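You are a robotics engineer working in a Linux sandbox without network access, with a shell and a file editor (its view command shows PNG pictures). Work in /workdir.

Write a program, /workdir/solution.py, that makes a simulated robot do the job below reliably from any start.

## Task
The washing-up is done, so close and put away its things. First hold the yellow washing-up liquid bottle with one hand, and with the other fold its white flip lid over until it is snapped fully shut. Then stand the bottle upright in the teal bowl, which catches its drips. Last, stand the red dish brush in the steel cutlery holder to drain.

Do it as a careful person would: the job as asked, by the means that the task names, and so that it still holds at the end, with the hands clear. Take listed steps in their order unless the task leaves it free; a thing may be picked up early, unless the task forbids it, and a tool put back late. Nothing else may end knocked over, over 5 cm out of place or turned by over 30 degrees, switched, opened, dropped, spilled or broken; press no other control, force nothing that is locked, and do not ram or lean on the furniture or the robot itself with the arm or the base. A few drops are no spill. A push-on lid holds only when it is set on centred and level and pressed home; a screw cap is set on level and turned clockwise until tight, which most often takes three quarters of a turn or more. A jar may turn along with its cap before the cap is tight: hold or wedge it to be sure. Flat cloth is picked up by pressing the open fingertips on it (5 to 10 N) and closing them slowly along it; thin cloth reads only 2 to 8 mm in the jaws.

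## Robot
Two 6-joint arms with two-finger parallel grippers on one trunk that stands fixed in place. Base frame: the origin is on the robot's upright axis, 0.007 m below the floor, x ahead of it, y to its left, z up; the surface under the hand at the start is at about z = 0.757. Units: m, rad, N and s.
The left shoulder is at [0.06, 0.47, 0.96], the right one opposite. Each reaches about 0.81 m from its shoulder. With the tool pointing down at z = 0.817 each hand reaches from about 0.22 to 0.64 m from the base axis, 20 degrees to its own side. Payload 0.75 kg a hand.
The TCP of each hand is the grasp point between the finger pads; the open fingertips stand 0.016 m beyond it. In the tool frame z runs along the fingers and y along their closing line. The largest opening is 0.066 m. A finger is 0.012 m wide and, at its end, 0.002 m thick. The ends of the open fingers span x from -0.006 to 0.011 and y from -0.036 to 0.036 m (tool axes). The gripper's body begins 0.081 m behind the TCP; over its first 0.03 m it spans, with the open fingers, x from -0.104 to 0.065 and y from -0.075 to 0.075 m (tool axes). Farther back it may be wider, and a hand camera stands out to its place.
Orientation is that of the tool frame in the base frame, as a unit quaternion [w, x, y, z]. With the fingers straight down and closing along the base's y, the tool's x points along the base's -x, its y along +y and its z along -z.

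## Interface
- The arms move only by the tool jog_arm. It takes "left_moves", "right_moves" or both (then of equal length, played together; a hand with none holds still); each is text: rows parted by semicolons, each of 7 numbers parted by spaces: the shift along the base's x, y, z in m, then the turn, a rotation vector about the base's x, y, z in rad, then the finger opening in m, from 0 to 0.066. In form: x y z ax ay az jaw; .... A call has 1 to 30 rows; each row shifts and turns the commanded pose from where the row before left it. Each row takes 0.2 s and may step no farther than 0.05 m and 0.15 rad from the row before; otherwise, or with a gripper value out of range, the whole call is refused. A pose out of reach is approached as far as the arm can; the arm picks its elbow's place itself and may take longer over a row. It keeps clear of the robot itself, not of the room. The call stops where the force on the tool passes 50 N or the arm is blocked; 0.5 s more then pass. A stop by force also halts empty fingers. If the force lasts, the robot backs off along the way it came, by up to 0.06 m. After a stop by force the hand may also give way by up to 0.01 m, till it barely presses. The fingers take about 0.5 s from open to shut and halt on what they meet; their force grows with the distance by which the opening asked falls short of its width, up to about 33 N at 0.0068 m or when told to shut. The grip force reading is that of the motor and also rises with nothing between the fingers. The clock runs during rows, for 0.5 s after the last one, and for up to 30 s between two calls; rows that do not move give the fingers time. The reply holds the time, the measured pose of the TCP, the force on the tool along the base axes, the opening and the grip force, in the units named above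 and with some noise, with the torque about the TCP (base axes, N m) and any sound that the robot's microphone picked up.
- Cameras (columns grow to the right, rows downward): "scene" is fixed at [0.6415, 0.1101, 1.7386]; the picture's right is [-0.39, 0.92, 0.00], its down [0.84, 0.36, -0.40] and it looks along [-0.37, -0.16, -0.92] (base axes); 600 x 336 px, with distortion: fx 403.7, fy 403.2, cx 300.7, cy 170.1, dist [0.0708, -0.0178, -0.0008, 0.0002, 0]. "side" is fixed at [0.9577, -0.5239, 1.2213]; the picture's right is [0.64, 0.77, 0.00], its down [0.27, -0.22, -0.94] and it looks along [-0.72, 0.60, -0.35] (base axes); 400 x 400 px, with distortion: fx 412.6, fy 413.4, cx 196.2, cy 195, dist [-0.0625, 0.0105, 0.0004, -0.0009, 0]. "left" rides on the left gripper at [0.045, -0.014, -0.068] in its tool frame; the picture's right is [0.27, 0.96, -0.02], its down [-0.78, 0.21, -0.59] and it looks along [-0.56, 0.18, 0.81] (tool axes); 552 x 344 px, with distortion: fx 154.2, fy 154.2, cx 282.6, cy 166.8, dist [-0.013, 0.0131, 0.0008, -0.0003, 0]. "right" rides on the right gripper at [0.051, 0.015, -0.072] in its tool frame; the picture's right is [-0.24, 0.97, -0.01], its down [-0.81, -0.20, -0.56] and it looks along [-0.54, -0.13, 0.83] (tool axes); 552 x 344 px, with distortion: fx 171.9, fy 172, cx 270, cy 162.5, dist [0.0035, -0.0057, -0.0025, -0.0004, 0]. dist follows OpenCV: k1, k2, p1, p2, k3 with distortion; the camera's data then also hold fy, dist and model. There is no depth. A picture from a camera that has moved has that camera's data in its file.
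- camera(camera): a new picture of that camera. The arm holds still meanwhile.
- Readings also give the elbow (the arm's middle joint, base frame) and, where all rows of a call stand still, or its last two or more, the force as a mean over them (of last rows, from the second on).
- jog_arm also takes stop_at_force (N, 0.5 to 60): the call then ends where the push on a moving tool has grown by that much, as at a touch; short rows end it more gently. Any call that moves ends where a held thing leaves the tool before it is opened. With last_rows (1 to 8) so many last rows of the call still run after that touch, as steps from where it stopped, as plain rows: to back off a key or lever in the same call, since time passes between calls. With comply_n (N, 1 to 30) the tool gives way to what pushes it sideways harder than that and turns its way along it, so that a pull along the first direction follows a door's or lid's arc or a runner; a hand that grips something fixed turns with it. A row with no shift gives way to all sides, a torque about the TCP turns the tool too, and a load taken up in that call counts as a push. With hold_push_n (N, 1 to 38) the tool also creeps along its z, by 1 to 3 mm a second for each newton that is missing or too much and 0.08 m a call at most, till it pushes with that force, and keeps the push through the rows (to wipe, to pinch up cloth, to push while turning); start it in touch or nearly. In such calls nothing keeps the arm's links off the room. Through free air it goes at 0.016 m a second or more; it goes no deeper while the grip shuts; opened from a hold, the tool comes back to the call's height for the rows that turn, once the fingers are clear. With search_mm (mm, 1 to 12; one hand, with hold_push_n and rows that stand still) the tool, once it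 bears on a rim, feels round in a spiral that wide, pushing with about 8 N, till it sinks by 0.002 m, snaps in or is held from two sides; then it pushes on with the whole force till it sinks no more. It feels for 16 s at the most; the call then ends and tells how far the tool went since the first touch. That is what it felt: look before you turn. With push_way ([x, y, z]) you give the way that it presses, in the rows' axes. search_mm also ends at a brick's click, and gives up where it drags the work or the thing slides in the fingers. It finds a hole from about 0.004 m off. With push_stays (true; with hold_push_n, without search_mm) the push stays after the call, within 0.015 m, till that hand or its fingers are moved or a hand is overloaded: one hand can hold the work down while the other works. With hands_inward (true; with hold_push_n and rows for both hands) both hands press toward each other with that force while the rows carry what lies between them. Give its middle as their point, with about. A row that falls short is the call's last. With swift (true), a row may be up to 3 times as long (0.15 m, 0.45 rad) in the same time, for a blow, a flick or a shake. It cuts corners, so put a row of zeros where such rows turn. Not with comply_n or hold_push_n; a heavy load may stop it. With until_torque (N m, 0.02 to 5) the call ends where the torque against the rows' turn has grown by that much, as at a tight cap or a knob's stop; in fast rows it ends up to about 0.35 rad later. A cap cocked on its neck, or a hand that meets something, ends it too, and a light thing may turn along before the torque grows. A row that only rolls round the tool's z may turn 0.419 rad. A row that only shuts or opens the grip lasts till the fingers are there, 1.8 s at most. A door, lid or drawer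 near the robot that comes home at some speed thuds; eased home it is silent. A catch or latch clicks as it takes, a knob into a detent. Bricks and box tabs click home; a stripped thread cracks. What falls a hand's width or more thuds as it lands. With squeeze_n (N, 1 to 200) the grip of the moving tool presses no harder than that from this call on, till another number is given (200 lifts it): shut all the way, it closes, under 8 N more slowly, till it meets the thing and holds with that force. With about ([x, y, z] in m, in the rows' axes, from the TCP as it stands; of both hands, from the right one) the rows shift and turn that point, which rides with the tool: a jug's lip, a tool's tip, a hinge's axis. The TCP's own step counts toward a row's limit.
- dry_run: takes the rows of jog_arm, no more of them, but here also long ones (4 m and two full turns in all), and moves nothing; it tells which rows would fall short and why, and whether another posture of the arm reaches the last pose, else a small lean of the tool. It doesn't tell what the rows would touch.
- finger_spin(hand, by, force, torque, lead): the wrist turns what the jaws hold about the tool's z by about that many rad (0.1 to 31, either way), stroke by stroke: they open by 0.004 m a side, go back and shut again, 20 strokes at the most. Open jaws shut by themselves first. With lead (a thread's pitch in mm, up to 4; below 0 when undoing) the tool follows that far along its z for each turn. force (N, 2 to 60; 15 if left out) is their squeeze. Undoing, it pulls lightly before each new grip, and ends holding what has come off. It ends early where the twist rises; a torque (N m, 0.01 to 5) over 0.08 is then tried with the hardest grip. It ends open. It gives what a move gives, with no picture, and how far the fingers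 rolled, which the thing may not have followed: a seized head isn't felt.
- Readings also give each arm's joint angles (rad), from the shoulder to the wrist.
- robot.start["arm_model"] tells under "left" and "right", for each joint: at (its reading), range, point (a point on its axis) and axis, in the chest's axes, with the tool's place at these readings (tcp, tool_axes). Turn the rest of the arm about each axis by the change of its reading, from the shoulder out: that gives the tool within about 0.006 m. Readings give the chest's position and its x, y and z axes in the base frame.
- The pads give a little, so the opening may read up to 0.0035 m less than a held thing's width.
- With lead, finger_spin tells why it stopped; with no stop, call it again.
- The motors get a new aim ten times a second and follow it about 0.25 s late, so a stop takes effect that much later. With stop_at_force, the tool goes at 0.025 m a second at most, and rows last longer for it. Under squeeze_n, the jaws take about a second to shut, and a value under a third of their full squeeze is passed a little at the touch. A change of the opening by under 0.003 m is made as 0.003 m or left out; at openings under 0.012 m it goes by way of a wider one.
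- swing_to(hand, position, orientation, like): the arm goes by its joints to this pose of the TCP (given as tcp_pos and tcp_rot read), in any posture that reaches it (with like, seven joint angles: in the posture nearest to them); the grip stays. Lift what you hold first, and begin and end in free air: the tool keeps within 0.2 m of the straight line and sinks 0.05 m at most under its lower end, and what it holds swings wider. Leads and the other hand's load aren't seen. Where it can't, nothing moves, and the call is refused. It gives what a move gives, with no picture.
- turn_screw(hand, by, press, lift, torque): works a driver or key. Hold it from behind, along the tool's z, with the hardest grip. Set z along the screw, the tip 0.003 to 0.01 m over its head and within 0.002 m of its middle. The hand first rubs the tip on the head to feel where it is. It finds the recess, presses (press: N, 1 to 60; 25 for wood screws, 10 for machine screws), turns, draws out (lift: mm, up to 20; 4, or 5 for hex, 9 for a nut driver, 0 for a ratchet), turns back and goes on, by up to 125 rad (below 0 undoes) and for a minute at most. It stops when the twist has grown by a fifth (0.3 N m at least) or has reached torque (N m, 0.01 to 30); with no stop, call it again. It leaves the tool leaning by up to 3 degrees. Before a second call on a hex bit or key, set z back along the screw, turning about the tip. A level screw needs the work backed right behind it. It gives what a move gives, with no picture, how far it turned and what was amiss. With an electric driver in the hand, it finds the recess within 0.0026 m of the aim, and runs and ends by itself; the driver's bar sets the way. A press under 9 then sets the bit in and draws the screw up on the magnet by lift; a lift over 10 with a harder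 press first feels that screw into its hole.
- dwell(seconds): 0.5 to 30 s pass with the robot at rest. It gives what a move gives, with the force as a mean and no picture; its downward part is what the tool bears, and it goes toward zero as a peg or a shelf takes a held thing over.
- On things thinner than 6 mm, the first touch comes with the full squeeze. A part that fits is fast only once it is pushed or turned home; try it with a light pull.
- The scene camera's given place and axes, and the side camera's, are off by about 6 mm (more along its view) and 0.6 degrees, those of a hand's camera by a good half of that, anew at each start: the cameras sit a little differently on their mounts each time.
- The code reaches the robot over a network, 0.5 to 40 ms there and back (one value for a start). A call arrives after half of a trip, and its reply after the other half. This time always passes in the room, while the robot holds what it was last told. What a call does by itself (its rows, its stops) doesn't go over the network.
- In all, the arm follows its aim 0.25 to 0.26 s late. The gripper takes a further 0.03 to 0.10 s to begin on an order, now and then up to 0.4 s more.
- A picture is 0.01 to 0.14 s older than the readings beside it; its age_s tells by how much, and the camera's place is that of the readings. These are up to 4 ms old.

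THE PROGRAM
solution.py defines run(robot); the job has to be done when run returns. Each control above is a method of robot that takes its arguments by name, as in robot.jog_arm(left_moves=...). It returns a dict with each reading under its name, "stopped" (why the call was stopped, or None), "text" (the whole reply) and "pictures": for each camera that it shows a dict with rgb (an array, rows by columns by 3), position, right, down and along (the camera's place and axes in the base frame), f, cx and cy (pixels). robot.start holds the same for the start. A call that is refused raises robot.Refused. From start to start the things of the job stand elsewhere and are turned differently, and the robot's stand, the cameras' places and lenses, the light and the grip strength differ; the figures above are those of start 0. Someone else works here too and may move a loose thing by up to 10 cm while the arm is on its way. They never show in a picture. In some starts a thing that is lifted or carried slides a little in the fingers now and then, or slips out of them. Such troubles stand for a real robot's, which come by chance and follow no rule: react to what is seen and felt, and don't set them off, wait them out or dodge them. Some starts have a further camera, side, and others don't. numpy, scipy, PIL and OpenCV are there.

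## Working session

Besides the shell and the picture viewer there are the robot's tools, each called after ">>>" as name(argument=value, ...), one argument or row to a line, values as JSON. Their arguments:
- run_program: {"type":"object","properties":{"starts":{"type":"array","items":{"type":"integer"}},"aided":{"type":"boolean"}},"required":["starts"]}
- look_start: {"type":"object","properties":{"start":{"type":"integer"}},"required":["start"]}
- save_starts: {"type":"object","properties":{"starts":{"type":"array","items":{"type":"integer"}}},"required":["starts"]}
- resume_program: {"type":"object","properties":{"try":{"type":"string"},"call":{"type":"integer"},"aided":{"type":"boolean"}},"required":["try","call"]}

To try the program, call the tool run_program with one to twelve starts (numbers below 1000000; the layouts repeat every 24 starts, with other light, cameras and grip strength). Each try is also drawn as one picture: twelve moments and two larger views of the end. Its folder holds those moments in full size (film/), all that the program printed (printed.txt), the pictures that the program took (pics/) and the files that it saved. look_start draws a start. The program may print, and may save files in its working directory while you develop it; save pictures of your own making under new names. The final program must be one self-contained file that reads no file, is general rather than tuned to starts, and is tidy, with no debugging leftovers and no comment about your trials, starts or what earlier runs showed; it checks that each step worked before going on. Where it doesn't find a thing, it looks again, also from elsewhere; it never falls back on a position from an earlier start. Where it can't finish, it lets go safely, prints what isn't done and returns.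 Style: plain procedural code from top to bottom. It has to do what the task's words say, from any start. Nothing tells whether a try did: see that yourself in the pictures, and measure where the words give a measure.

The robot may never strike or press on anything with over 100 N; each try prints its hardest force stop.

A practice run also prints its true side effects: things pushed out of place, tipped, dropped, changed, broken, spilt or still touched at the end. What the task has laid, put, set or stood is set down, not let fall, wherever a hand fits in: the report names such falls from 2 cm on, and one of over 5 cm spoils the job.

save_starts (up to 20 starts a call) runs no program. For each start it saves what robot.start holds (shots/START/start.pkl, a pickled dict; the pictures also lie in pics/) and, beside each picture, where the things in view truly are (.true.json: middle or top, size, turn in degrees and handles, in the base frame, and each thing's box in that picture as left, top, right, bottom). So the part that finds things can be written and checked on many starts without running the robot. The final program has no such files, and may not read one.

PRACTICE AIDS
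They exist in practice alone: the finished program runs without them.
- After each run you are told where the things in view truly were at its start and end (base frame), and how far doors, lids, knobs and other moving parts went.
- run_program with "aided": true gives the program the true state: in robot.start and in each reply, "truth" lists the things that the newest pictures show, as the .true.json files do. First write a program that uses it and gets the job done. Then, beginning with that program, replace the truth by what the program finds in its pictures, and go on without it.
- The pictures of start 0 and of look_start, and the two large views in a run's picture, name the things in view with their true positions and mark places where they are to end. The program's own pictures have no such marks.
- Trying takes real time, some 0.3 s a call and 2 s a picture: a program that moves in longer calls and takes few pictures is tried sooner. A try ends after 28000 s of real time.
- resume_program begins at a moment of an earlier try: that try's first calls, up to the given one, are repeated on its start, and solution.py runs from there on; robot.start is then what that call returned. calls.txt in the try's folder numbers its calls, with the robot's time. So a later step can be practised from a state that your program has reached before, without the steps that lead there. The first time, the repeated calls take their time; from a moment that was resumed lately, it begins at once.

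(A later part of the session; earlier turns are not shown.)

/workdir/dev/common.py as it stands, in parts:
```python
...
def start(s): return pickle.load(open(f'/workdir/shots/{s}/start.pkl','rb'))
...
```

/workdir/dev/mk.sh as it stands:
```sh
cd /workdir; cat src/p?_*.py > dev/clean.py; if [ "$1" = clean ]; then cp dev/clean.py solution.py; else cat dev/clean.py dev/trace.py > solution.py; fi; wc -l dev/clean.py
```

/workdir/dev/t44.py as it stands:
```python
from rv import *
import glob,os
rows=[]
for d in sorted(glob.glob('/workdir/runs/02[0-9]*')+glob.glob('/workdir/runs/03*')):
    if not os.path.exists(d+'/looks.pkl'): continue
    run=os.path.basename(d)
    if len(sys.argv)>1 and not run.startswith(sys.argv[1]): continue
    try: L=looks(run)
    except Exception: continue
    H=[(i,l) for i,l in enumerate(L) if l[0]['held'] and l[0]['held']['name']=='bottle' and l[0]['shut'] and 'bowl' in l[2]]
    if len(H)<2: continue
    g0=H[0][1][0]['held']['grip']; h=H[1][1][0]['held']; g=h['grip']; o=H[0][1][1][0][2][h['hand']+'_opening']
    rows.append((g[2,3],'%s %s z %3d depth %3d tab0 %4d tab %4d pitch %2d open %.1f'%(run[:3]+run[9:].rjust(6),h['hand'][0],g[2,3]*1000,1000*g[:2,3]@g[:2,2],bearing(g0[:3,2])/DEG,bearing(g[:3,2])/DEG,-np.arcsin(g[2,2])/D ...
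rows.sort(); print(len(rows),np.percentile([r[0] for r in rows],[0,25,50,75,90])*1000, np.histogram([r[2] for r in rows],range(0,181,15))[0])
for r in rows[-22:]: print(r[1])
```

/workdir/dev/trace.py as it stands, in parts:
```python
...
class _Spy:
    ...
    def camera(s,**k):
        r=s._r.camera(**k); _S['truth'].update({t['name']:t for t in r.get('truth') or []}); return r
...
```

>>> run_program(
  starts=[96000,96003,96004,96005,96006,96007,96009,96011,96014,96017,96020,96022],
)

```text
start 96000: the program ran to its end; ended at 294 s after 197 calls; force stops 0; side effects: none; picture: runs/031_start96000/film.png
truly, at the start (base frame, m): washing-up liquid bottle middle [0.406, -0.101, 0.847], turned -9.0 degrees; flip lid middle [0.439, -0.106, 0.947], turned to 144.8 degrees (shut 0.0, open 150.0); bowl top [0.485, 0.164, 0.764], turned 56.0 degrees; dish brush middle [0.284, -0.151, 0.777], turned 84.0 degrees; spoon holder top [0.433, -0.244, 0.761], turned 35.0 degrees; steel spoon holder middle [0.433, -0.244, 0.815], turned 35.0 degrees; flask cup middle [0.578, -0.399, 0.989], turned -92.0 degrees; vacuum flask middle [0.578, -0.399, 0.884], turned -92.0 degrees; teal bowl middle [0.485, 0.164, 0.795], turned 56.0 degrees; big wash pot middle [0.384, -0.488, 0.82], turned -135.0 degrees; steel wok turner middle [0.479, -0.503, 0.858], turned 170.0 degrees; blue scouring sponge middle [0.623, -0.236, 0.767]
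truly, at the end (base frame, m): washing-up liquid bottle middle [0.487, 0.166, 0.854]; flip lid middle [0.487, 0.167, 0.95], turned to 0.0 degrees (shut 0.0, open 150.0); dish brush middle [0.446, -0.207, 0.881], turned -114.0 degrees; spoon holder top [0.433, -0.244, 0.761], turned 35.0 degrees; steel spoon holder middle [0.433, -0.244, 0.815], turned 35.0 degrees; big wash pot middle [0.384, -0.488, 0.82], turned -135.0 degrees; flask cup middle [0.578, -0.399, 0.989], turned -92.0 degrees; steel wok turner middle [0.479, -0.503, 0.858], turned 170.0 degrees; vacuum flask middle [0.578, -0.399, 0.884], turned -92.0 degrees; teal bowl middle [0.485, 0.164, 0.795], turned 56.0 degrees
truly, parts that move: flip lid turns from 0 (shut) to 150 (open) degrees: 144.8 at the start, 0 to 144.8 on the way, 0 at the end; soap dispenser pump slides from 0 (shut) to 13 (open) mm: -0 at the start, -0 to -0 on the way, -0 at the end; blue tap lever turns from 0 (shut) to 90 (open) degrees: 0 at the start, 0 to 0 on the way, 0 at the end
Done: shut the lid; stand the bottle in the bowl; stand the brush in the holder

start 96003: the program ran to its end; ended at 259 s after 186 calls; force stops 0; side effects: none; picture: runs/031_start96003/film.png
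truly, at the start (base frame, m): washing-up liquid bottle middle [0.459, -0.002, 0.836], turned -123.0 degrees; flip lid middle [0.441, -0.031, 0.935], turned to 150.0 degrees (shut 0.0, open 150.0); bowl top [0.529, 0.246, 0.753], turned -138.0 degrees; dish brush middle [0.327, -0.003, 0.766], turned 102.0 degrees; spoon holder top [0.457, -0.167, 0.75], turned -179.0 degrees; steel spoon holder middle [0.457, -0.167, 0.804], turned -179.0 degrees; teal bowl middle [0.529, 0.246, 0.783], turned -138.0 degrees
truly, at the end (base frame, m): washing-up liquid bottle middle [0.534, 0.244, 0.843]; flip lid middle [0.534, 0.245, 0.938], turned to 0.0 degrees (shut 0.0, open 150.0); bowl top [0.529, 0.246, 0.753], turned -138.0 degrees; dish brush middle [0.436, -0.143, 0.858], turned -59.0 degrees; spoon holder top [0.457, -0.168, 0.75], turned -179.0 degrees; steel wok turner middle [0.469, -0.409, 0.847], turned -134.0 degrees; blue tap lever middle [0.343, -0.642, 1.198], turned to 0.0 degrees (shut 0.0, open 90.0); big wash pot middle [0.403, -0.479, 0.809], turned -80.0 degrees; steel spoon holder middle [0.457, -0.168, 0.804], turned -179.0 degrees; teal bowl middle [0.529, 0.246, 0.783], turned -138.0 degrees
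truly, parts that move: flip lid turns from 0 (shut) to 150 (open) degrees: 150 at the start, 0 to 150 on the way, 0 at the end; blue tap lever turns from 0 (shut) to 90 (open) degrees: 0 at the start, 0 to 0 on the way, 0 at the end
Done: shut the lid; stand the bottle in the bowl; stand the brush in the holder

start 96004: the program ran to its end; ended at 232 s after 168 calls; force stops 0; side effects: none; picture: runs/031_start96004/film.png
truly, at the start (base frame, m): washing-up liquid bottle middle [0.476, -0.044, 0.833], turned -68.0 degrees; flip lid middle [0.488, -0.075, 0.933], turned to 145.4 degrees (shut 0.0, open 150.0); bowl top [0.378, 0.218, 0.75], turned -44.0 degrees; dish brush middle [0.275, -0.101, 0.763], turned -83.0 degrees; spoon holder top [0.405, -0.181, 0.747], turned -170.0 degrees; steel spoon holder middle [0.405, -0.181, 0.801], turned -170.0 degrees; teal bowl middle [0.378, 0.218, 0.78], turned -44.0 degrees; soap dispenser pump middle [0.589, -0.334, 0.901], slid to -0.0 (shut 0.0, open 0.013); soap dispenser middle [0.598, -0.33, 0.812], turned 26.0 degrees
truly, at the end (base frame, m): washing-up liquid bottle middle [0.379, 0.221, 0.84]; flip lid middle [0.379, 0.221, 0.935], turned to 0.0 degrees (shut 0.0, open 150.0); bowl top [0.378, 0.217, 0.75], turned -44.0 degrees; dish brush middle [0.425, -0.149, 0.867], turned -135.0 degrees; blue tap lever middle [0.35, -0.615, 1.195], turned to 0.0 degrees (shut 0.0, open 90.0); teal bowl middle [0.378, 0.217, 0.78], turned -44.0 degrees; steel spoon holder middle [0.405, -0.181, 0.801], turned -170.0 degrees; big wash pot middle [0.4, -0.488, 0.806], turned -140.0 degrees; steel wok turner middle [0.494, -0.511, 0.844], turned 165.0 degrees; soap dispenser pump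 middle [0.589, -0.334, 0.901], slid to -0.0 (shut 0.0, open 0.013)
truly, parts that move: flip lid turns from 0 (shut) to 150 (open) degrees: 145.4 at the start, 0 to 145.4 on the way, 0 at the end; soap dispenser pump slides from 0 (shut) to 13 (open) mm: -0 at the start, -0 to -0 on the way, -0 at the end; blue tap lever turns from 0 (shut) to 90 (open) degrees: 0 at the start, 0 to 0 on the way, 0 at the end
Done: shut the lid; stand the bottle in the bowl; stand the brush in the holder

start 96005: the program ran to its end; ended at 229 s after 163 calls; force stops 0; side effects: none; picture: runs/031_start96005/film.png
truly, at the start (base frame, m): washing-up liquid bottle middle [0.436, -0.006, 0.842], turned 153.0 degrees; flip lid middle [0.406, 0.009, 0.941], turned to 150.0 degrees (shut 0.0, open 150.0); bowl top [0.389, 0.165, 0.759], turned -149.0 degrees; dish brush middle [0.317, -0.169, 0.772], turned 80.0 degrees; spoon holder top [0.551, -0.167, 0.756], turned -10.0 degrees; teal bowl middle [0.389, 0.165, 0.79], turned -149.0 degrees; steel spoon holder middle [0.551, -0.167, 0.81], turned -10.0 degrees
truly, at the end (base frame, m): washing-up liquid bottle middle [0.38, 0.163, 0.849]; flip lid middle [0.38, 0.163, 0.945], turned to 0.0 degrees (shut 0.0, open 150.0); bowl top [0.389, 0.165, 0.759], turned -149.0 degrees; dish brush middle [0.554, -0.21, 0.877], turned 92.0 degrees; spoon holder top [0.551, -0.168, 0.756], turned -10.0 degrees; teal bowl middle [0.389, 0.165, 0.79], turned -149.0 degrees; big wash pot middle [0.497, -0.43, 0.815], turned -90.0 degrees; steel wok turner middle [0.575, -0.373, 0.853], turned -144.0 degrees; steel spoon holder middle [0.551, -0.168, 0.81], turned -10.0 degrees
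truly, parts that move: flip lid turns from 0 (shut) to 150 (open) degrees: 150 at the start, -0 to 150 on the way, 0 at the end; blue tap lever turns from 0 (shut) to 90 (open) degrees: 0 at the start, 0 to 0 on the way, 0 at the end
Done: shut the lid; stand the bottle in the bowl; stand the brush in the holder

start 96006: the program ran to its end; ended at 370 s after 254 calls; force stops 0; side effects: none; picture: runs/031_start96006/film.png
truly, at the start (base frame, m): washing-up liquid bottle middle [0.493, -0.17, 0.837], turned 150.0 degrees; flip lid middle [0.464, -0.153, 0.936], turned to 150.0 degrees (shut 0.0, open 150.0); bowl top [0.418, -0.008, 0.754], turned 90.0 degrees; dish brush middle [0.29, -0.092, 0.767], turned 85.0 degrees; spoon holder top [0.416, -0.333, 0.751], turned 41.0 degrees; flask cup middle [0.596, -0.458, 0.979], turned 33.0 degrees; blue tap lever middle [0.334, -0.7, 1.199], turned to 0.0 degrees (shut 0.0, open 90.0); steel spoon holder middle [0.416, -0.333, 0.805], turned 41.0 degrees; steel wok turner middle [0.468, -0.583, 0.848], turned 163.0 degrees; vacuum flask middle [0.596, -0.458, 0.874], turned 33.0 degrees; big wash pot middle [0.375, -0.556, 0.81], turned -143.0 degrees
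truly, at the end (base frame, m): washing-up liquid bottle middle [0.407, -0.012, 0.844]; flip lid middle [0.407, -0.012, 0.94], turned to 0.0 degrees (shut 0.0, open 150.0); dish brush middle [0.434, -0.298, 0.872], turned -127.0 degrees; spoon holder top [0.416, -0.333, 0.751], turned 41.0 degrees; steel spoon holder middle [0.416, -0.333, 0.805], turned 41.0 degrees; big wash pot middle [0.375, -0.556, 0.81], turned -143.0 degrees; steel wok turner middle [0.468, -0.583, 0.848], turned 163.0 degrees; flask cup middle [0.596, -0.458, 0.979], turned 33.0 degrees; blue tap lever middle [0.334, -0.7, 1.199], turned to 0.0 degrees (shut 0.0, open 90.0); vacuum flask middle [0.596, -0.458, 0.874], turned 33.0 degrees
truly, parts that move: flip lid turns from 0 (shut) to 150 (open) degrees: 150 at the start, -0 to 150 on the way, 0 at the end; blue tap lever turns from 0 (shut) to 90 (open) degrees: 0 at the start, 0 to 0 on the way, 0 at the end
Trouble: the arm stopped: stopped in row 8 (left hand): the arm was blocked; the commanded pose is now the measured one
Done: shut the lid; stand the bottle in the bowl; stand the brush in the holder

start 96007: the program ran to its end; ended at 235 s after 166 calls; force stops 0; side effects: none; picture: runs/031_start96007/film.png
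truly, at the start (base frame, m): washing-up liquid bottle middle [0.442, -0.026, 0.843], turned -133.0 degrees; flip lid middle [0.419, -0.051, 0.942], turned to 150.0 degrees (shut 0.0, open 150.0); bowl top [0.406, 0.213, 0.76], turned 72.0 degrees; dish brush middle [0.305, -0.04, 0.773], turned -84.0 degrees; spoon holder top [0.462, -0.223, 0.757], turned -4.0 degrees; teal bowl middle [0.406, 0.213, 0.79], turned 72.0 degrees; steel spoon holder middle [0.462, -0.223, 0.811], turned -4.0 degrees; flask cup middle [0.614, -0.306, 0.985], turned 19.0 degrees
truly, at the end (base frame, m): washing-up liquid bottle middle [0.406, 0.216, 0.85]; flip lid middle [0.406, 0.216, 0.945], turned to 0.0 degrees (shut 0.0, open 150.0); bowl top [0.406, 0.212, 0.76], turned 72.0 degrees; dish brush middle [0.443, -0.199, 0.865], turned -52.0 degrees; spoon holder top [0.464, -0.225, 0.757], turned -4.0 degrees; teal bowl middle [0.406, 0.212, 0.79], turned 72.0 degrees; steel spoon holder middle [0.464, -0.225, 0.811], turned -4.0 degrees; flask cup middle [0.614, -0.306, 0.985], turned 19.0 degrees; big wash pot middle [0.474, -0.462, 0.816], turned -121.0 degrees; steel wok turner middle [0.571, -0.454, 0.854], turned -176.0 degrees; vacuum flask middle [0.614, -0.306, 0.88], turned 19.0 degrees
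truly, parts that move: flip lid turns from 0 (shut) to 150 (open) degrees: 150 at the start, 0 to 150 on the way, 0 at the end; blue tap lever turns from 0 (shut) to 90 (open) degrees: 0 at the start, 0 to 0 on the way, 0 at the end
Done: shut the lid; stand the bottle in the bowl; stand the brush in the holder

start 96009: the program ran to its end; ended at 238 s after 169 calls; force stops 0; side effects: none; picture: runs/031_start96009/film.png
truly, at the start (base frame, m): washing-up liquid bottle middle [0.486, 0.078, 0.84], turned -82.0 degrees; flip lid middle [0.491, 0.044, 0.939], turned to 150.0 degrees (shut 0.0, open 150.0); bowl top [0.495, 0.263, 0.757], turned 71.0 degrees; dish brush middle [0.319, -0.076, 0.77], turned 38.0 degrees; spoon holder top [0.508, -0.15, 0.754], turned -62.0 degrees; steel spoon holder middle [0.508, -0.15, 0.808], turned -62.0 degrees; teal bowl middle [0.495, 0.263, 0.787], turned 71.0 degrees
truly, at the end (base frame, m): washing-up liquid bottle middle [0.495, 0.267, 0.847]; flip lid middle [0.495, 0.268, 0.942], turned to 0.0 degrees (shut 0.0, open 150.0); bowl top [0.495, 0.263, 0.757], turned 71.0 degrees; dish brush middle [0.493, -0.178, 0.863], turned 66.0 degrees; spoon holder top [0.508, -0.15, 0.754], turned -62.0 degrees; blue tap lever middle [0.363, -0.633, 1.202], turned to 0.0 degrees (shut 0.0, open 90.0); big wash pot middle [0.428, -0.495, 0.813], turned -121.0 degrees; steel wok turner middle [0.524, -0.485, 0.851], turned -175.0 degrees; soap dispenser pump middle [0.633, -0.324, 0.908], slid to -0.0 (shut 0.0, open 0.013); teal bowl middle [0.495, 0.263, 0.787], turned 71.0 degrees; steel spoon holder middle [0.508, -0.15, 0.808], turned -62.0 degrees
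truly, parts that move: flip lid turns from 0 (shut) to 150 (open) degrees: 150 at the start, -0 to 150 on the way, 0 at the end; blue tap lever turns from 0 (shut) to 90 (open) degrees: 0 at the start, 0 to 0 on the way, 0 at the end; soap dispenser pump slides from 0 (shut) to 13 (open) mm: -0 at the start, -0 to -0 on the way, -0 at the end
Done: shut the lid; stand the bottle in the bowl; stand the brush in the holder

start 96011: the program ran to its end; ended at 458 s after 321 calls; force stops 0; side effects: none; picture: runs/031_start96011/film.png
truly, at the start (base frame, m): washing-up liquid bottle middle [0.447, 0.063, 0.838], turned 42.0 degrees; flip lid middle [0.471, 0.084, 0.939], turned to 139.9 degrees (shut 0.0, open 150.0); bowl top [0.332, 0.255, 0.755], turned 99.0 degrees; dish brush middle [0.383, -0.105, 0.768], turned -178.0 degrees; spoon holder top [0.418, -0.207, 0.752], turned 116.0 degrees; teal bowl middle [0.332, 0.255, 0.785], turned 99.0 degrees; steel spoon holder middle [0.418, -0.207, 0.806], turned 116.0 degrees; soap dispenser pump middle [0.587, -0.35, 0.906], slid to -0.0 (shut 0.0, open 0.013)
truly, at the end (base frame, m): washing-up liquid bottle middle [0.33, 0.256, 0.845]; flip lid middle [0.33, 0.256, 0.94], turned to 0.0 degrees (shut 0.0, open 150.0); bowl top [0.332, 0.255, 0.755], turned 99.0 degrees; dish brush middle [0.435, -0.173, 0.873], turned -128.0 degrees; teal bowl middle [0.332, 0.255, 0.785], turned 99.0 degrees; steel spoon holder middle [0.418, -0.207, 0.806], turned 116.0 degrees; soap dispenser pump middle [0.587, -0.35, 0.906], slid to -0.0 (shut 0.0, open 0.013); big wash pot middle [0.458, -0.531, 0.811], turned -122.0 degrees; steel wok turner middle [0.554, -0.524, 0.849], turned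 -177.0 degrees; soap dispenser middle [0.597, -0.351, 0.817], turned -4.0 degrees
truly, parts that move: flip lid turns from 0 (shut) to 150 (open) degrees: 139.9 at the start, -0 to 139.9 on the way, 0 at the end; soap dispenser pump slides from 0 (shut) to 13 (open) mm: -0 at the start, -0 to -0 on the way, -0 at the end; blue tap lever turns from 0 (shut) to 90 (open) degrees: 0 at the start, 0 to 0 on the way, 0 at the end
Trouble: the arm stopped: stopped in row 5 (right hand): the held thing left the tool; the commanded pose is now the measured one
Trouble: the arm stopped: stopped in row 7 (right hand): the held thing left the tool; the commanded pose is now the measured one
Done: shut the lid; stand the bottle in the bowl; stand the brush in the holder

start 96014: the program ran to its end; ended at 245 s after 175 calls; force stops 0; side effects: none; picture: runs/031_start96014/film.png
truly, at the start (base frame, m): washing-up liquid bottle middle [0.478, -0.069, 0.843], turned -42.0 degrees; flip lid middle [0.503, -0.092, 0.942], turned to 150.0 degrees (shut 0.0, open 150.0); bowl top [0.544, 0.139, 0.76], turned 153.0 degrees; dish brush middle [0.314, -0.196, 0.773], turned 93.0 degrees; spoon holder top [0.515, -0.298, 0.757], turned 134.0 degrees; steel spoon holder middle [0.515, -0.298, 0.811], turned 134.0 degrees; teal bowl middle [0.544, 0.139, 0.791], turned 153.0 degrees
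truly, at the end (base frame, m): washing-up liquid bottle middle [0.546, 0.142, 0.85]; flip lid middle [0.545, 0.142, 0.946], turned to 0.0 degrees (shut 0.0, open 150.0); dish brush middle [0.527, -0.26, 0.878], turned -115.0 degrees; spoon holder top [0.515, -0.298, 0.757], turned 134.0 degrees; steel spoon holder middle [0.515, -0.298, 0.811], turned 134.0 degrees; steel wok turner middle [0.546, -0.514, 0.854], turned -154.0 degrees; big wash pot middle [0.46, -0.557, 0.816], turned -99.0 degrees
truly, parts that move: flip lid turns from 0 (shut) to 150 (open) degrees: 150 at the start, -0 to 150 on the way, 0 at the end; blue tap lever turns from 0 (shut) to 90 (open) degrees: 0 at the start, 0 to 0 on the way, 0 at the end
Done: shut the lid; stand the bottle in the bowl; stand the brush in the holder

start 96017: the program ran to its end; ended at 230 s after 166 calls; force stops 0; side effects: none; picture: runs/031_start96017/film.png
truly, at the start (base frame, m): washing-up liquid bottle middle [0.361, -0.126, 0.837], turned 108.0 degrees; flip lid middle [0.35, -0.093, 0.936], turned to 150.0 degrees (shut 0.0, open 150.0); bowl top [0.35, 0.15, 0.754], turned 180.0 degrees; dish brush middle [0.285, -0.159, 0.767], turned 94.0 degrees; spoon holder top [0.381, -0.269, 0.751], turned -84.0 degrees; teal bowl middle [0.35, 0.15, 0.784], turned 180.0 degrees; steel spoon holder middle [0.381, -0.269, 0.805], turned -84.0 degrees; steel wok turner middle [0.46, -0.472, 0.848], turned -145.0 degrees; blue tap lever middle [0.279, -0.665, 1.199], turned to 0.0 degrees (shut 0.0, open 90.0); big wash pot middle [0.382, -0.528, 0.81], turned -90.0 degrees; blue scouring sponge middle [0.582, -0.246, 0.757]
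truly, at the end (base frame, m): washing-up liquid bottle middle [0.355, 0.154, 0.844]; flip lid middle [0.356, 0.154, 0.939], turned to 0.0 degrees (shut 0.0, open 150.0); bowl top [0.35, 0.15, 0.754], turned 180.0 degrees; dish brush middle [0.398, -0.234, 0.871], turned -124.0 degrees; spoon holder top [0.381, -0.269, 0.751], turned -84.0 degrees; steel spoon holder middle [0.381, -0.269, 0.805], turned -84.0 degrees; steel wok turner middle [0.46, -0.472, 0.848], turned -145.0 degrees; blue tap lever middle [0.279, -0.665, 1.199], turned to 0.0 degrees (shut 0.0, open 90.0); teal bowl middle [0.35, 0.15, 0.784], turned 180.0 degrees; big wash pot middle [0.382, -0.528, 0.81], turned -90.0 degrees
truly, parts that move: flip lid turns from 0 (shut) to 150 (open) degrees: 150 at the start, 0 to 150 on the way, 0 at the end; blue tap lever turns from 0 (shut) to 90 (open) degrees: 0 at the start, 0 to 0 on the way, 0 at the end
Done: shut the lid; stand the bottle in the bowl; stand the brush in the holder

start 96020: the program ran to its end; ended at 243 s after 172 calls; force stops 0; side effects: none; picture: runs/031_start96020/film.png
truly, at the start (base frame, m): washing-up liquid bottle middle [0.389, -0.025, 0.849], turned 79.0 degrees; flip lid middle [0.395, 0.007, 0.951], turned to 138.9 degrees (shut 0.0, open 150.0); bowl top [0.574, 0.158, 0.766], turned 33.0 degrees; dish brush middle [0.29, -0.073, 0.779], turned -95.0 degrees; spoon holder top [0.496, -0.169, 0.763], turned -115.0 degrees; steel spoon holder middle [0.496, -0.169, 0.816], turned -115.0 degrees; flask cup middle [0.612, -0.386, 0.991], turned 19.0 degrees; teal bowl middle [0.574, 0.158, 0.796], turned 33.0 degrees; vacuum flask middle [0.612, -0.386, 0.885], turned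 19.0 degrees
truly, at the end (base frame, m): washing-up liquid bottle middle [0.573, 0.16, 0.856]; flip lid middle [0.573, 0.16, 0.951], turned to 0.0 degrees (shut 0.0, open 150.0); dish brush middle [0.468, -0.149, 0.879], turned -33.0 degrees; spoon holder top [0.496, -0.17, 0.763], turned -115.0 degrees; flask cup middle [0.612, -0.386, 0.991], turned 19.0 degrees; steel spoon holder middle [0.496, -0.17, 0.816], turned -115.0 degrees; steel wok turner middle [0.505, -0.522, 0.86], turned -156.0 degrees; big wash pot middle [0.417, -0.562, 0.822], turned -102.0 degrees; vacuum flask middle [0.612, -0.386, 0.885], turned 19.0 degrees
truly, parts that move: flip lid turns from 0 (shut) to 150 (open) degrees: 138.9 at the start, -0 to 138.9 on the way, 0 at the end
Done: shut the lid; stand the bottle in the bowl; stand the brush in the holder

start 96022: the program ran to its end; ended at 235 s after 166 calls; force stops 0; side effects: none; picture: runs/031_start96022/film.png
truly, at the start (base frame, m): washing-up liquid bottle middle [0.414, -0.142, 0.833], turned 116.0 degrees; flip lid middle [0.4, -0.112, 0.931], turned to 150.0 degrees (shut 0.0, open 150.0); bowl top [0.385, 0.214, 0.75], turned 20.0 degrees; dish brush middle [0.294, -0.204, 0.762], turned 95.0 degrees; spoon holder top [0.436, -0.266, 0.747], turned 2.0 degrees; steel spoon holder middle [0.436, -0.266, 0.8], turned 2.0 degrees; steel wok turner middle [0.456, -0.464, 0.844], turned -146.0 degrees; teal bowl middle [0.385, 0.214, 0.78], turned 20.0 degrees; blue scouring sponge middle [0.59, -0.214, 0.752]; big wash pot middle [0.377, -0.519, 0.806], turned -92.0 degrees; small white bowl middle [0.746, -0.152, 0.919], turned 13.0 degrees; mint green pan middle [0.733,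 -0.147, 0.881], turned 155.0 degrees; blue bowl middle [0.812, -0.255, 0.939], turned -12.0 degrees
truly, at the end (base frame, m): washing-up liquid bottle middle [0.384, 0.214, 0.84]; flip lid middle [0.384, 0.213, 0.935], turned to 0.0 degrees (shut 0.0, open 150.0); bowl top [0.385, 0.213, 0.75], turned 19.0 degrees; dish brush middle [0.443, -0.235, 0.856], turned -97.0 degrees; spoon holder top [0.437, -0.267, 0.747], turned 1.0 degrees; steel wok turner middle [0.456, -0.464, 0.844], turned -146.0 degrees; steel spoon holder middle [0.437, -0.267, 0.8], turned 1.0 degrees; big wash pot middle [0.377, -0.519, 0.806], turned -92.0 degrees; teal bowl middle [0.385, 0.213, 0.78], turned 19.0 degrees
truly, parts that move: flip lid turns from 0 (shut) to 150 (open) degrees: 150 at the start, 0 to 150 on the way, 0 at the end; blue tap lever turns from 0 (shut) to 90 (open) degrees: 0 at the start, 0 to 0 on the way, 0 at the end
Done: shut the lid; stand the bottle in the bowl; stand the brush in the holder
```

```bash
cd /workdir; grep -B14 -A8 '!! command' runs/031_start96006/trace.txt | sed -E 's/ play.*//' | cut -c1-170; grep -n -B3 -A2 "$(grep -m1 'was blocked' runs/031_start96006/trace.txt | awk '{print $2}') s" runs/031_start96006/calls.txt; cd dev; python t44.py 031
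```

```text
  move 164.7 r 2 [310,-187,1000] e [-1,2,2] r0.5 F [0,1,-13] o 0.0656 q [ 0.91 -0.88 -0.6 ]
  swing 167.8 r [203,-319,1049] dq0.9
LOOK 8 168.8 bot[367,-153,838]y100 t0 q0.94 bow[415,-7,755] q0.90 bru[288,-92,768]y85 t0 q0.99 hol[413,-330,752] q1.20 lid 10  1.4s
PLAN bottle left b-1 m0.02 c0.8 q[-1.3  0.9  1.2 -1.1 -0.7  0.8] [415,-7,755]y144
  swing 171.8 r [204,-320,1049] dq0.9
  jaw l 0.066 0.0659 0.1
  swing 175.4 l [316,-107,973] dq0.9
LOOK 9 176.4 bot[367,-153,838]y100 t0 q0.96 bow[415,-7,755] q0.89 bru[288,-92,768]y85 t0 q0.99 hol[413,-330,752] q1.13 lid 5  1.4s
  move 182.5 l 2 [338,-129,907] e [0,3,0] r0.3 F [-6,20,5] o 0.0659 q [-1.   -0.76  0.71]
  move 183.3 l 1 [338,-129,907] e [0,-1,0] r0.4 F [-6,20,6] o 0.0659 q [-1.03 -0.75  0.74]
LOOK 10 184.3 bot[367,-153,838]y104 t0 q0.95 bow[415,-8,755] q0.87 bru[288,-92,768]y85 t0 q0.99 hol[413,-330,752] q1.05 lid 5  1.5s
  move 188.6 l 1 [369,-154,900] e [0,0,-1] r0.3 F [-8,22,6] o 0.0659 q [-1.06 -0.68  0.82]
  jaw l 0.0 0.0342 9.9
  * 193.4 jog_arm {'stopped in row 8 (left hand)': 'the arm was blocked; the commanded pose is now the measured one'}
  !! command the arm stopped: stopped in row 8 (left hand): the arm was blocked; the commanded pose is now the measured one
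  swing 194.3 r [205,-281,1069] dq0.9
  move 195.5 l 3 [369,-154,912] e [-3,0,-12] r1.5 F [2,-4,3] o 0.032 q [-1.08 -0.66  0.86]
  move 197.4 l 1 [369,-154,908] e [0,-1,-1] r0.5 F [-6,13,-4] o 0.0317 q [-1.08 -0.68  0.86]
  move 198.5 l 3 [369,-154,895] e [0,0,6] r0.6 F [-7,18,7] o 0.0314 q [-1.06 -0.69  0.82]
  jaw l 0.039 0.0394 0.7
  jaw l 0.066 0.0659 0.0
  move 204.2 l 2 [317,-110,999] e [-2,-4,-4] r0.6 F [-1,2,-9] o 0.0659 q [-1.18 -0.74  0.94]
  swing 206.8 l [172,243,1091] dq1.1
122-122 184.4 s camera
123-123 188.6 s jog_arm
124-124 191.3 s jog_arm
125:125 193.4 s jog_arm
126-126 194.3 s swing_to
127-127 195.5 s jog_arm
12 [150.96 153.12 154.49 157.1  157.54] [1 0 0 2 0 2 0 0 3 2 2 0]
031 96009 l z 150 depth   3 tab0   78 tab   77 pitch  9 open 27.2
031 96011 l z 152 depth   2 tab0  -57 tab  -74 pitch 10 open 27.7
031 96014 l z 152 depth   2 tab0    2 tab    0 pitch 10 open 35.2
031 96000 l z 153 depth   3 tab0   79 tab   81 pitch 10 open 27.9
031 96006 l z 154 depth   6 tab0 -145 tab -134 pitch  8 open 32.0
031 96022 l z 154 depth   1 tab0 -159 tab -159 pitch 10 open 33.3
031 96017 l z 154 depth  12 tab0 -149 tab -131 pitch 12 open 29.8
031 96020 l z 156 depth   7 tab0 -128 tab -110 pitch 11 open 27.3
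031 96004 l z 156 depth   5 tab0   48 tab   69 pitch 12 open 27.1
031 96005 l z 157 depth   0 tab0 -152 tab -161 pitch  8 open 33.3
031 96007 l z 157 depth   4 tab0  132 tab  116 pitch  7 open 27.5
031 96003 l z 159 depth   0 tab0  131 tab  128 pitch 11 open 25.5
```

View /workdir/runs/031_start96006/film.png

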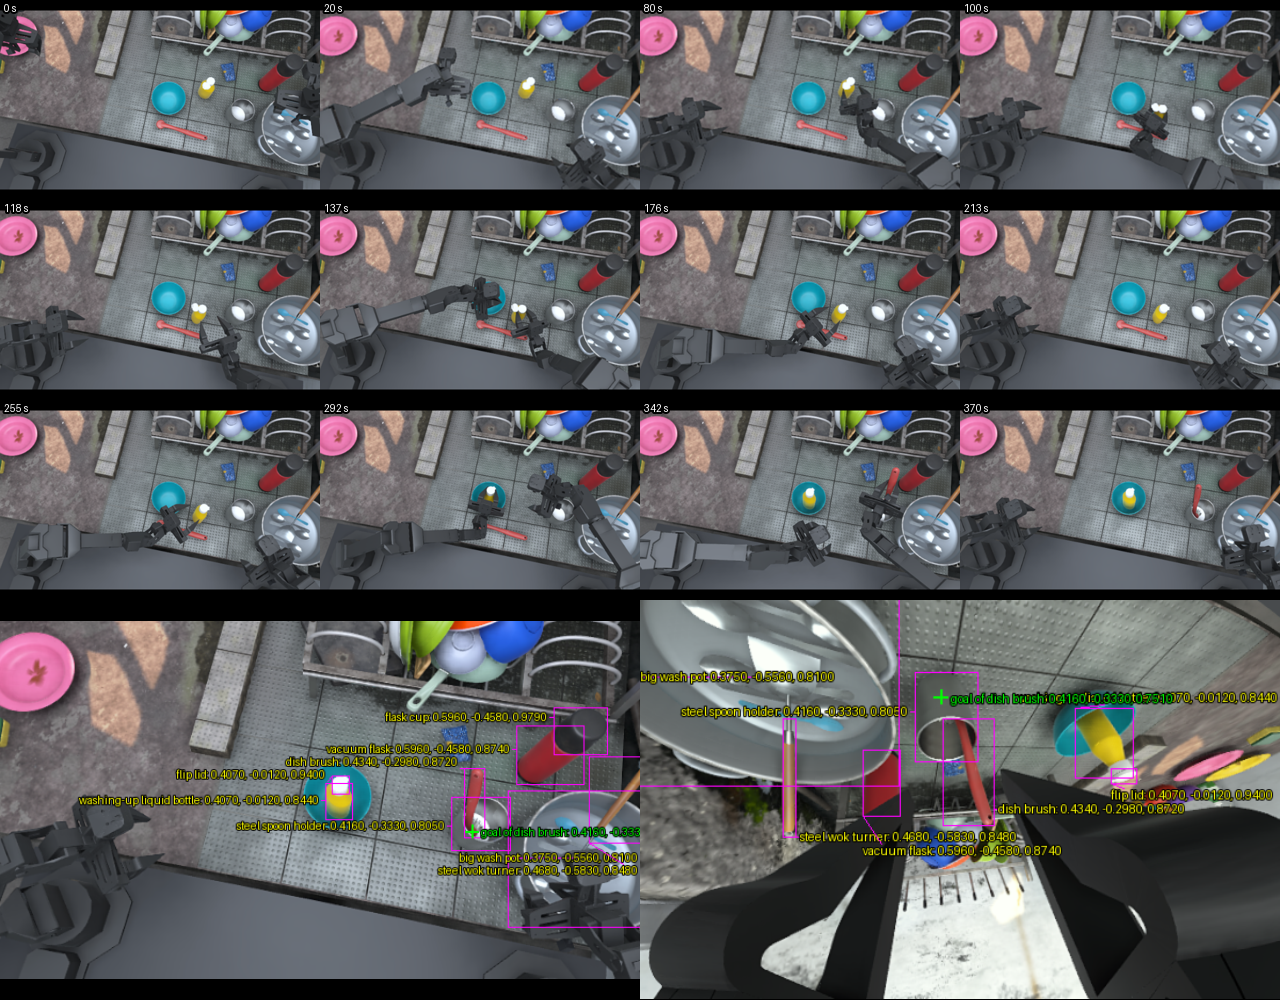

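```bash
cd /workdir; cat > solution.py <<'E'
def run(robot):
    print({k: v for k, v in robot.start.items() if k.startswith("left_") or k in ("stopped", "t") or "joints allow" in k})
    print(robot.dry_run(left_moves="; ".join(["0 0 0.015 0 0 0 0"] * 7))["text"][:600])
    for c in ("scene", "right"):
        robot.camera(camera=c)
    for _ in range(2):
        r = robot.jog_arm(left_moves="; ".join(["0 0 0.015 0 0 0 0"] * 3))
        print(r["stopped"], r["left_tcp_pos"], r["left_force"], r["left_joint angles"])
E
```

```text
(no output)
```

>>> resume_program(
  try="031_start96006",
  call=125,
)

```text
start 96006: the program ran to its end; ended at 196 s after 5 calls; force stops 0; side effects: dish soap is still touched; picture: runs/032_start96006/film.png
truly, at the start (base frame, m): washing-up liquid bottle middle [0.493, -0.17, 0.837], turned 150.0 degrees; flip lid middle [0.464, -0.153, 0.936], turned to 150.0 degrees (shut 0.0, open 150.0); bowl top [0.418, -0.008, 0.754], turned 90.0 degrees; dish brush middle [0.29, -0.092, 0.767], turned 85.0 degrees; spoon holder top [0.416, -0.333, 0.751], turned 41.0 degrees; flask cup middle [0.596, -0.458, 0.979], turned 33.0 degrees; blue tap lever middle [0.334, -0.7, 1.199], turned to 0.0 degrees (shut 0.0, open 90.0); steel spoon holder middle [0.416, -0.333, 0.805], turned 41.0 degrees; steel wok turner middle [0.468, -0.583, 0.848], turned 163.0 degrees; vacuum flask middle [0.596, -0.458, 0.874], turned 33.0 degrees; big wash pot middle [0.375, -0.556, 0.81], turned -143.0 degrees
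truly, at the end (base frame, m): washing-up liquid bottle middle [0.368, -0.145, 0.858]; flip lid middle [0.365, -0.155, 0.953], turned to 0.0 degrees (shut 0.0, open 150.0); bowl top [0.418, -0.008, 0.754], turned 90.0 degrees; dish brush middle [0.29, -0.092, 0.767], turned 85.0 degrees; spoon holder top [0.416, -0.333, 0.751], turned 41.0 degrees; teal bowl middle [0.418, -0.008, 0.785], turned 90.0 degrees; steel spoon holder middle [0.416, -0.333, 0.805], turned 41.0 degrees; blue scouring sponge middle [0.626, -0.273, 0.757]; vacuum flask middle [0.596, -0.458, 0.874], turned 33.0 degrees; flask cup middle [0.596, -0.458, 0.979], turned 33.0 degrees; big wash pot middle [0.375, -0.556, 0.81], turned -143.0 degrees; small white bowl middle [0.784, -0.216, 0.923], turned 11.0 degrees; steel wok turner middle [0.468, -0.583, 0.848], turned 163.0 degrees; blue tap lever middle [0.334, -0.7, 1.199], turned to 0.0 degrees (shut 0.0, open 90.0); mint green pan middle [0.771, -0.21, 0.885], turned 153.0 degrees
truly, parts that move: flip lid turns from 0 (shut) to 150 (open) degrees: 150 at the start, -0 to 150 on the way, 0 at the end; blue tap lever turns from 0 (shut) to 90 (open) degrees: 0 at the start, 0 to 0 on the way, 0 at the end
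{'stopped': 'stopped in row 8 (left hand): the arm was blocked; the commanded pose is now the measured one', 't': 193.4, 'left_tcp_pos': [0.3751, -0.1551, 0.9035], 'left_tcp_rot': [0.58, 0.276, 0.745, -0.18], 'left_force': [1.2, -2.6, -0.1], 'left_moment': [0.0, 0.2, -0.16], 'left_opening': 0.032, 'left_finger_force': 10.2, 'left_joint angles': [1.262, 0.892, 0.0, 1.189, 1.29, -0.607, -1.11], 'left_elbow': [0.1432, 0.2119, 1.1022], "left joints allow a turn about the tool's z of": [1.92, -4.189]}
every row is in reach
None [0.3746, -0.1527, 0.9102] [-1.3, 1.5, -13.5] [1.262, 0.867, 0.0, 1.18, 1.415, -0.593, -1.265]
None [0.3744, -0.1538, 0.9159] [8.0, -22.6, -28.6] [1.262, 0.859, 0.0, 1.143, 1.576, -0.581, -1.454]
```

```bash
cd /workdir; sh dev/mk.sh clean; grep -l "was blocked" runs/*/printed.txt
```

```text
1392 dev/clean.py
runs/031_start96006/printed.txt
runs/032_start96006/printed.txt
```

```bash
cd /workdir; ls runs/032_start96006/pics runs/032_start96006/film; grep -A9 "PLAN bottle" runs/031_start96006/trace.txt | tail -10 | sed -E 's/ bow.*//' | cut -c1-130; python - <<'E'
import cv2,glob,numpy as np
a=cv2.imread(sorted(glob.glob('runs/032_start96006/pics/*scene.png'))[-1]); b=cv2.imread(sorted(glob.glob('runs/032_start96006/pics/*right.png'))[-1])[::-1,::-1]
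a=cv2.resize(a[130:336,0:380],None,fx=2.6,fy=2.6,interpolation=cv2.INTER_CUBIC); b=cv2.resize(b,(a.shape[1],int(344*a.shape[1]/552)),interpolation=cv2.INTER_CUBIC)
cv2.imwrite('pics/a.png',np.vstack([a,b]))
E
```

```text
runs/032_start96006/film:
00_0s.png
01_11s.png
02_23s.png
03_35s.png
04_80s.png
05_92s.png
06_116s.png
07_132s.png
08_150s.png
09_168s.png
10_193s.png
11_196s.png

runs/032_start96006/pics:
149_scene.json
149_scene.png
150_right.json
150_right.png
PLAN bottle left b-1 m0.02 c1.2 q[-1.2  0.9  1.3 -0.8 -0.6  0.7] [415,-7,755]y132
  swing 250.7 r [207,-319,1054] dq0.7
  jaw l 0.066 0.0659 0.0
  swing 254.2 l [322,-106,972] dq1.0
LOOK 12 255.2 bot[368,-158,838]y95 t0 q0.95
  move 261.4 l 2 [343,-131,907] e [0,2,-1] r0.4 F [-8,20,6] o 0.0659 q [-0.77 -0.68  0.55]
LOOK 13 262.4 bot[368,-158,838]y98 t0 q0.94
  move 266.6 l 1 [370,-159,900] e [0,1,-2] r0.3 F [-9,21,6] o 0.0659 q [-0.82 -0.59  0.63]
  move 268.0 l 1 [370,-159,900] e [1,-1,-2] r0.4 F [-4,7,-4] o 0.0659 q [-0.84 -0.57  0.66]
  move 268.7 l 1 [370,-159,900] e [-1,0,-5] r0.6 F [10,-18,-9] o 0.0659 q [-0.83 -0.58  0.65]
```

View /workdir/pics/a.png

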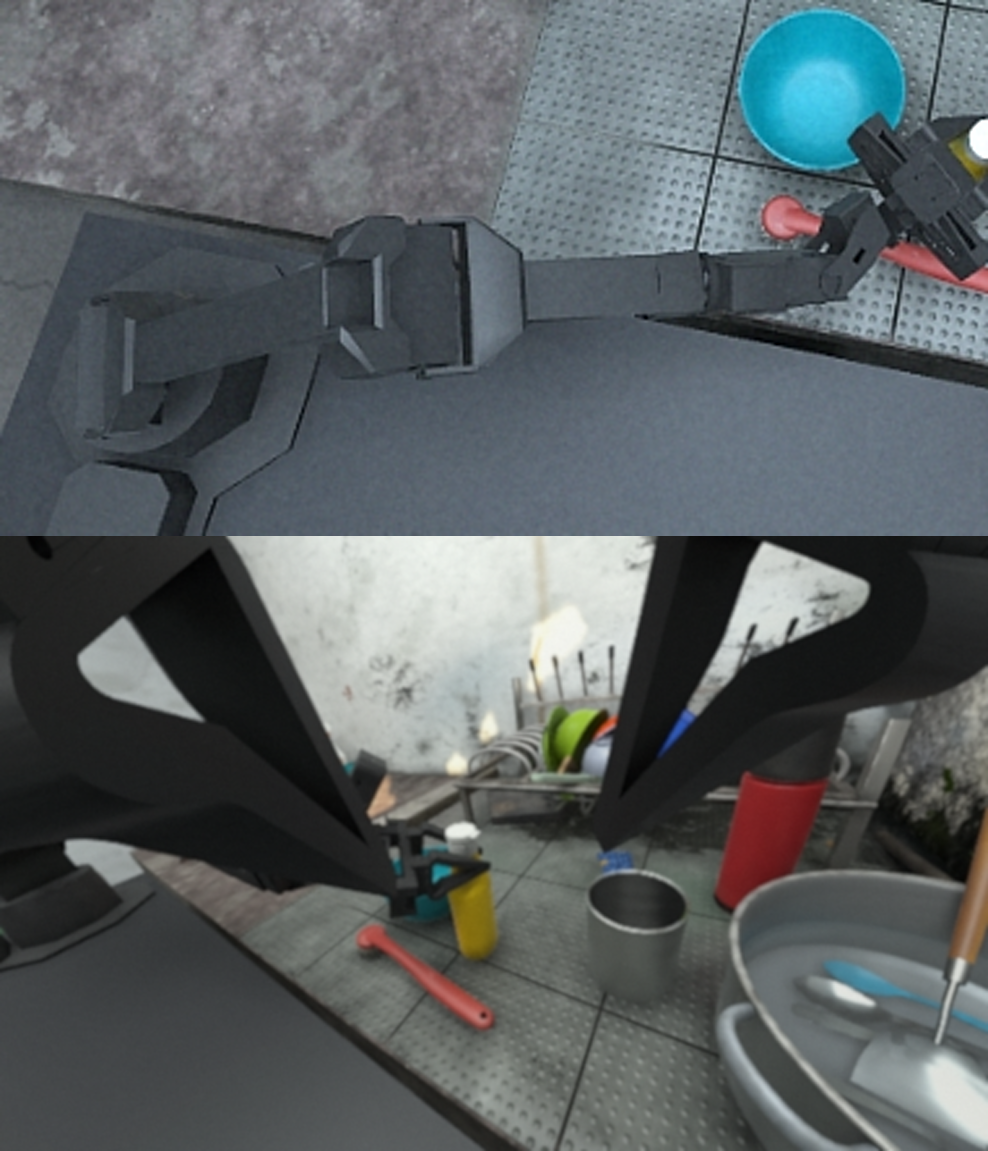

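```bash
cd /workdir; cat > solution.py <<'E'
def run(robot):
    def go(tag, row, n):
        r = robot.jog_arm(left_moves="; ".join([row] * n))
        print(tag, r["stopped"] and r["stopped"][:50], r["left_tcp_pos"], r["left_force"], r["left_joint angles"])
    go("open", "0 0 0 0 0 0 0.066", 2)
    go("empty up", "0 0 0.015 0 0 0 0.066", 6)
    go("down", "0 0 -0.015 0 0 0 0.066", 1)
E
```

```text
(no output)
```

>>> resume_program(
  try="031_start96006",
  call=125,
)

```text
start 96006: the program ran to its end; ended at 197 s after 3 calls; force stops 0; side effects: none; picture: runs/033_start96006/film.png
truly, at the start (base frame, m): washing-up liquid bottle middle [0.493, -0.17, 0.837], turned 150.0 degrees; flip lid middle [0.464, -0.153, 0.936], turned to 150.0 degrees (shut 0.0, open 150.0); bowl top [0.418, -0.008, 0.754], turned 90.0 degrees; dish brush middle [0.29, -0.092, 0.767], turned 85.0 degrees; spoon holder top [0.416, -0.333, 0.751], turned 41.0 degrees; flask cup middle [0.596, -0.458, 0.979], turned 33.0 degrees; blue tap lever middle [0.334, -0.7, 1.199], turned to 0.0 degrees (shut 0.0, open 90.0); steel spoon holder middle [0.416, -0.333, 0.805], turned 41.0 degrees; steel wok turner middle [0.468, -0.583, 0.848], turned 163.0 degrees; vacuum flask middle [0.596, -0.458, 0.874], turned 33.0 degrees; big wash pot middle [0.375, -0.556, 0.81], turned -143.0 degrees
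truly, at the end (base frame, m): washing-up liquid bottle middle [0.37, -0.145, 0.837]; flip lid middle [0.37, -0.145, 0.933], turned to 0.0 degrees (shut 0.0, open 150.0); bowl top [0.418, -0.008, 0.754], turned 90.0 degrees; dish brush middle [0.29, -0.092, 0.767], turned 85.0 degrees; spoon holder top [0.416, -0.333, 0.751], turned 41.0 degrees; steel spoon holder middle [0.416, -0.333, 0.805], turned 41.0 degrees; teal bowl middle [0.418, -0.008, 0.785], turned 90.0 degrees; blue scouring sponge middle [0.626, -0.273, 0.757]; flask cup middle [0.596, -0.458, 0.979], turned 33.0 degrees; vacuum flask middle [0.596, -0.458, 0.874], turned 33.0 degrees; big wash pot middle [0.375, -0.556, 0.81], turned -143.0 degrees; steel wok turner middle [0.468, -0.583, 0.848], turned 163.0 degrees; small white bowl middle [0.784, -0.216, 0.923], turned 11.0 degrees; blue tap lever middle [0.334, -0.7, 1.199], turned to 0.0 degrees (shut 0.0, open 90.0); mint green pan middle [0.771, -0.21, 0.885], turned 153.0 degrees
truly, parts that move: flip lid turns from 0 (shut) to 150 (open) degrees: 150 at the start, 0 to 150 on the way, 0 at the end; blue tap lever turns from 0 (shut) to 90 (open) degrees: 0 at the start, 0 to 0 on the way, 0 at the end
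open None [0.3751, -0.1553, 0.9037] [1.1, -2.0, 0.0] [1.262, 0.892, 0.0, 1.189, 1.288, -0.607, -1.11]
empty up None [0.3759, -0.1559, 0.9667] [-0.7, 2.9, -8.8] [1.262, 0.791, 0.0, 1.134, 1.578, -0.586, -1.461]
down None [0.3763, -0.1579, 0.9716] [3.4, -14.2, -1.6] [1.262, 0.791, 0.0, 1.133, 1.534, -0.586, -1.405]
```

```bash
cd /workdir; sh dev/mk.sh clean; for f in runs/0{19,20,21,22,23,24,25,26,28,29,31}*/trace.txt; do grep -H "PLAN bottle .* q\[" $f 2>/dev/null; done | sed -E 's/runs.(...)_start([0-9]*).*q\[ *([^ ]+) +([^ ]+) +([^ ]+) .*/\5 \4 \1:\2/' | sort -n | head -24 | tr '\n' ';'
```

```text
1392 dev/clean.py
1.2 0.9 019:106;1.2 0.9 019:118;1.2 0.9 024:192;1.2 0.9 024:202;1.2 0.9 024:215;1.2 0.9 025:1217;1.2 0.9 025:1222;1.2 0.9 026:2404;1.2 0.9 026:2410;1.2 0.9 026:2417;1.2 0.9 026:2422;1.2 0.9 026:2423;1.2 0.9 026:2434;1.2 0.9 029:72004;1.2 0.9 031:96000;1.2 0.9 031:96003;1.2 0.9 031:96006;1.2 0.9 031:96022;1.3 0.8 029:72016;1.3 0.9 019:110;1.3 0.9 024:204;1.3 0.9 024:207;1.3 0.9 024:208;1.3 0.9 025:1204;
```

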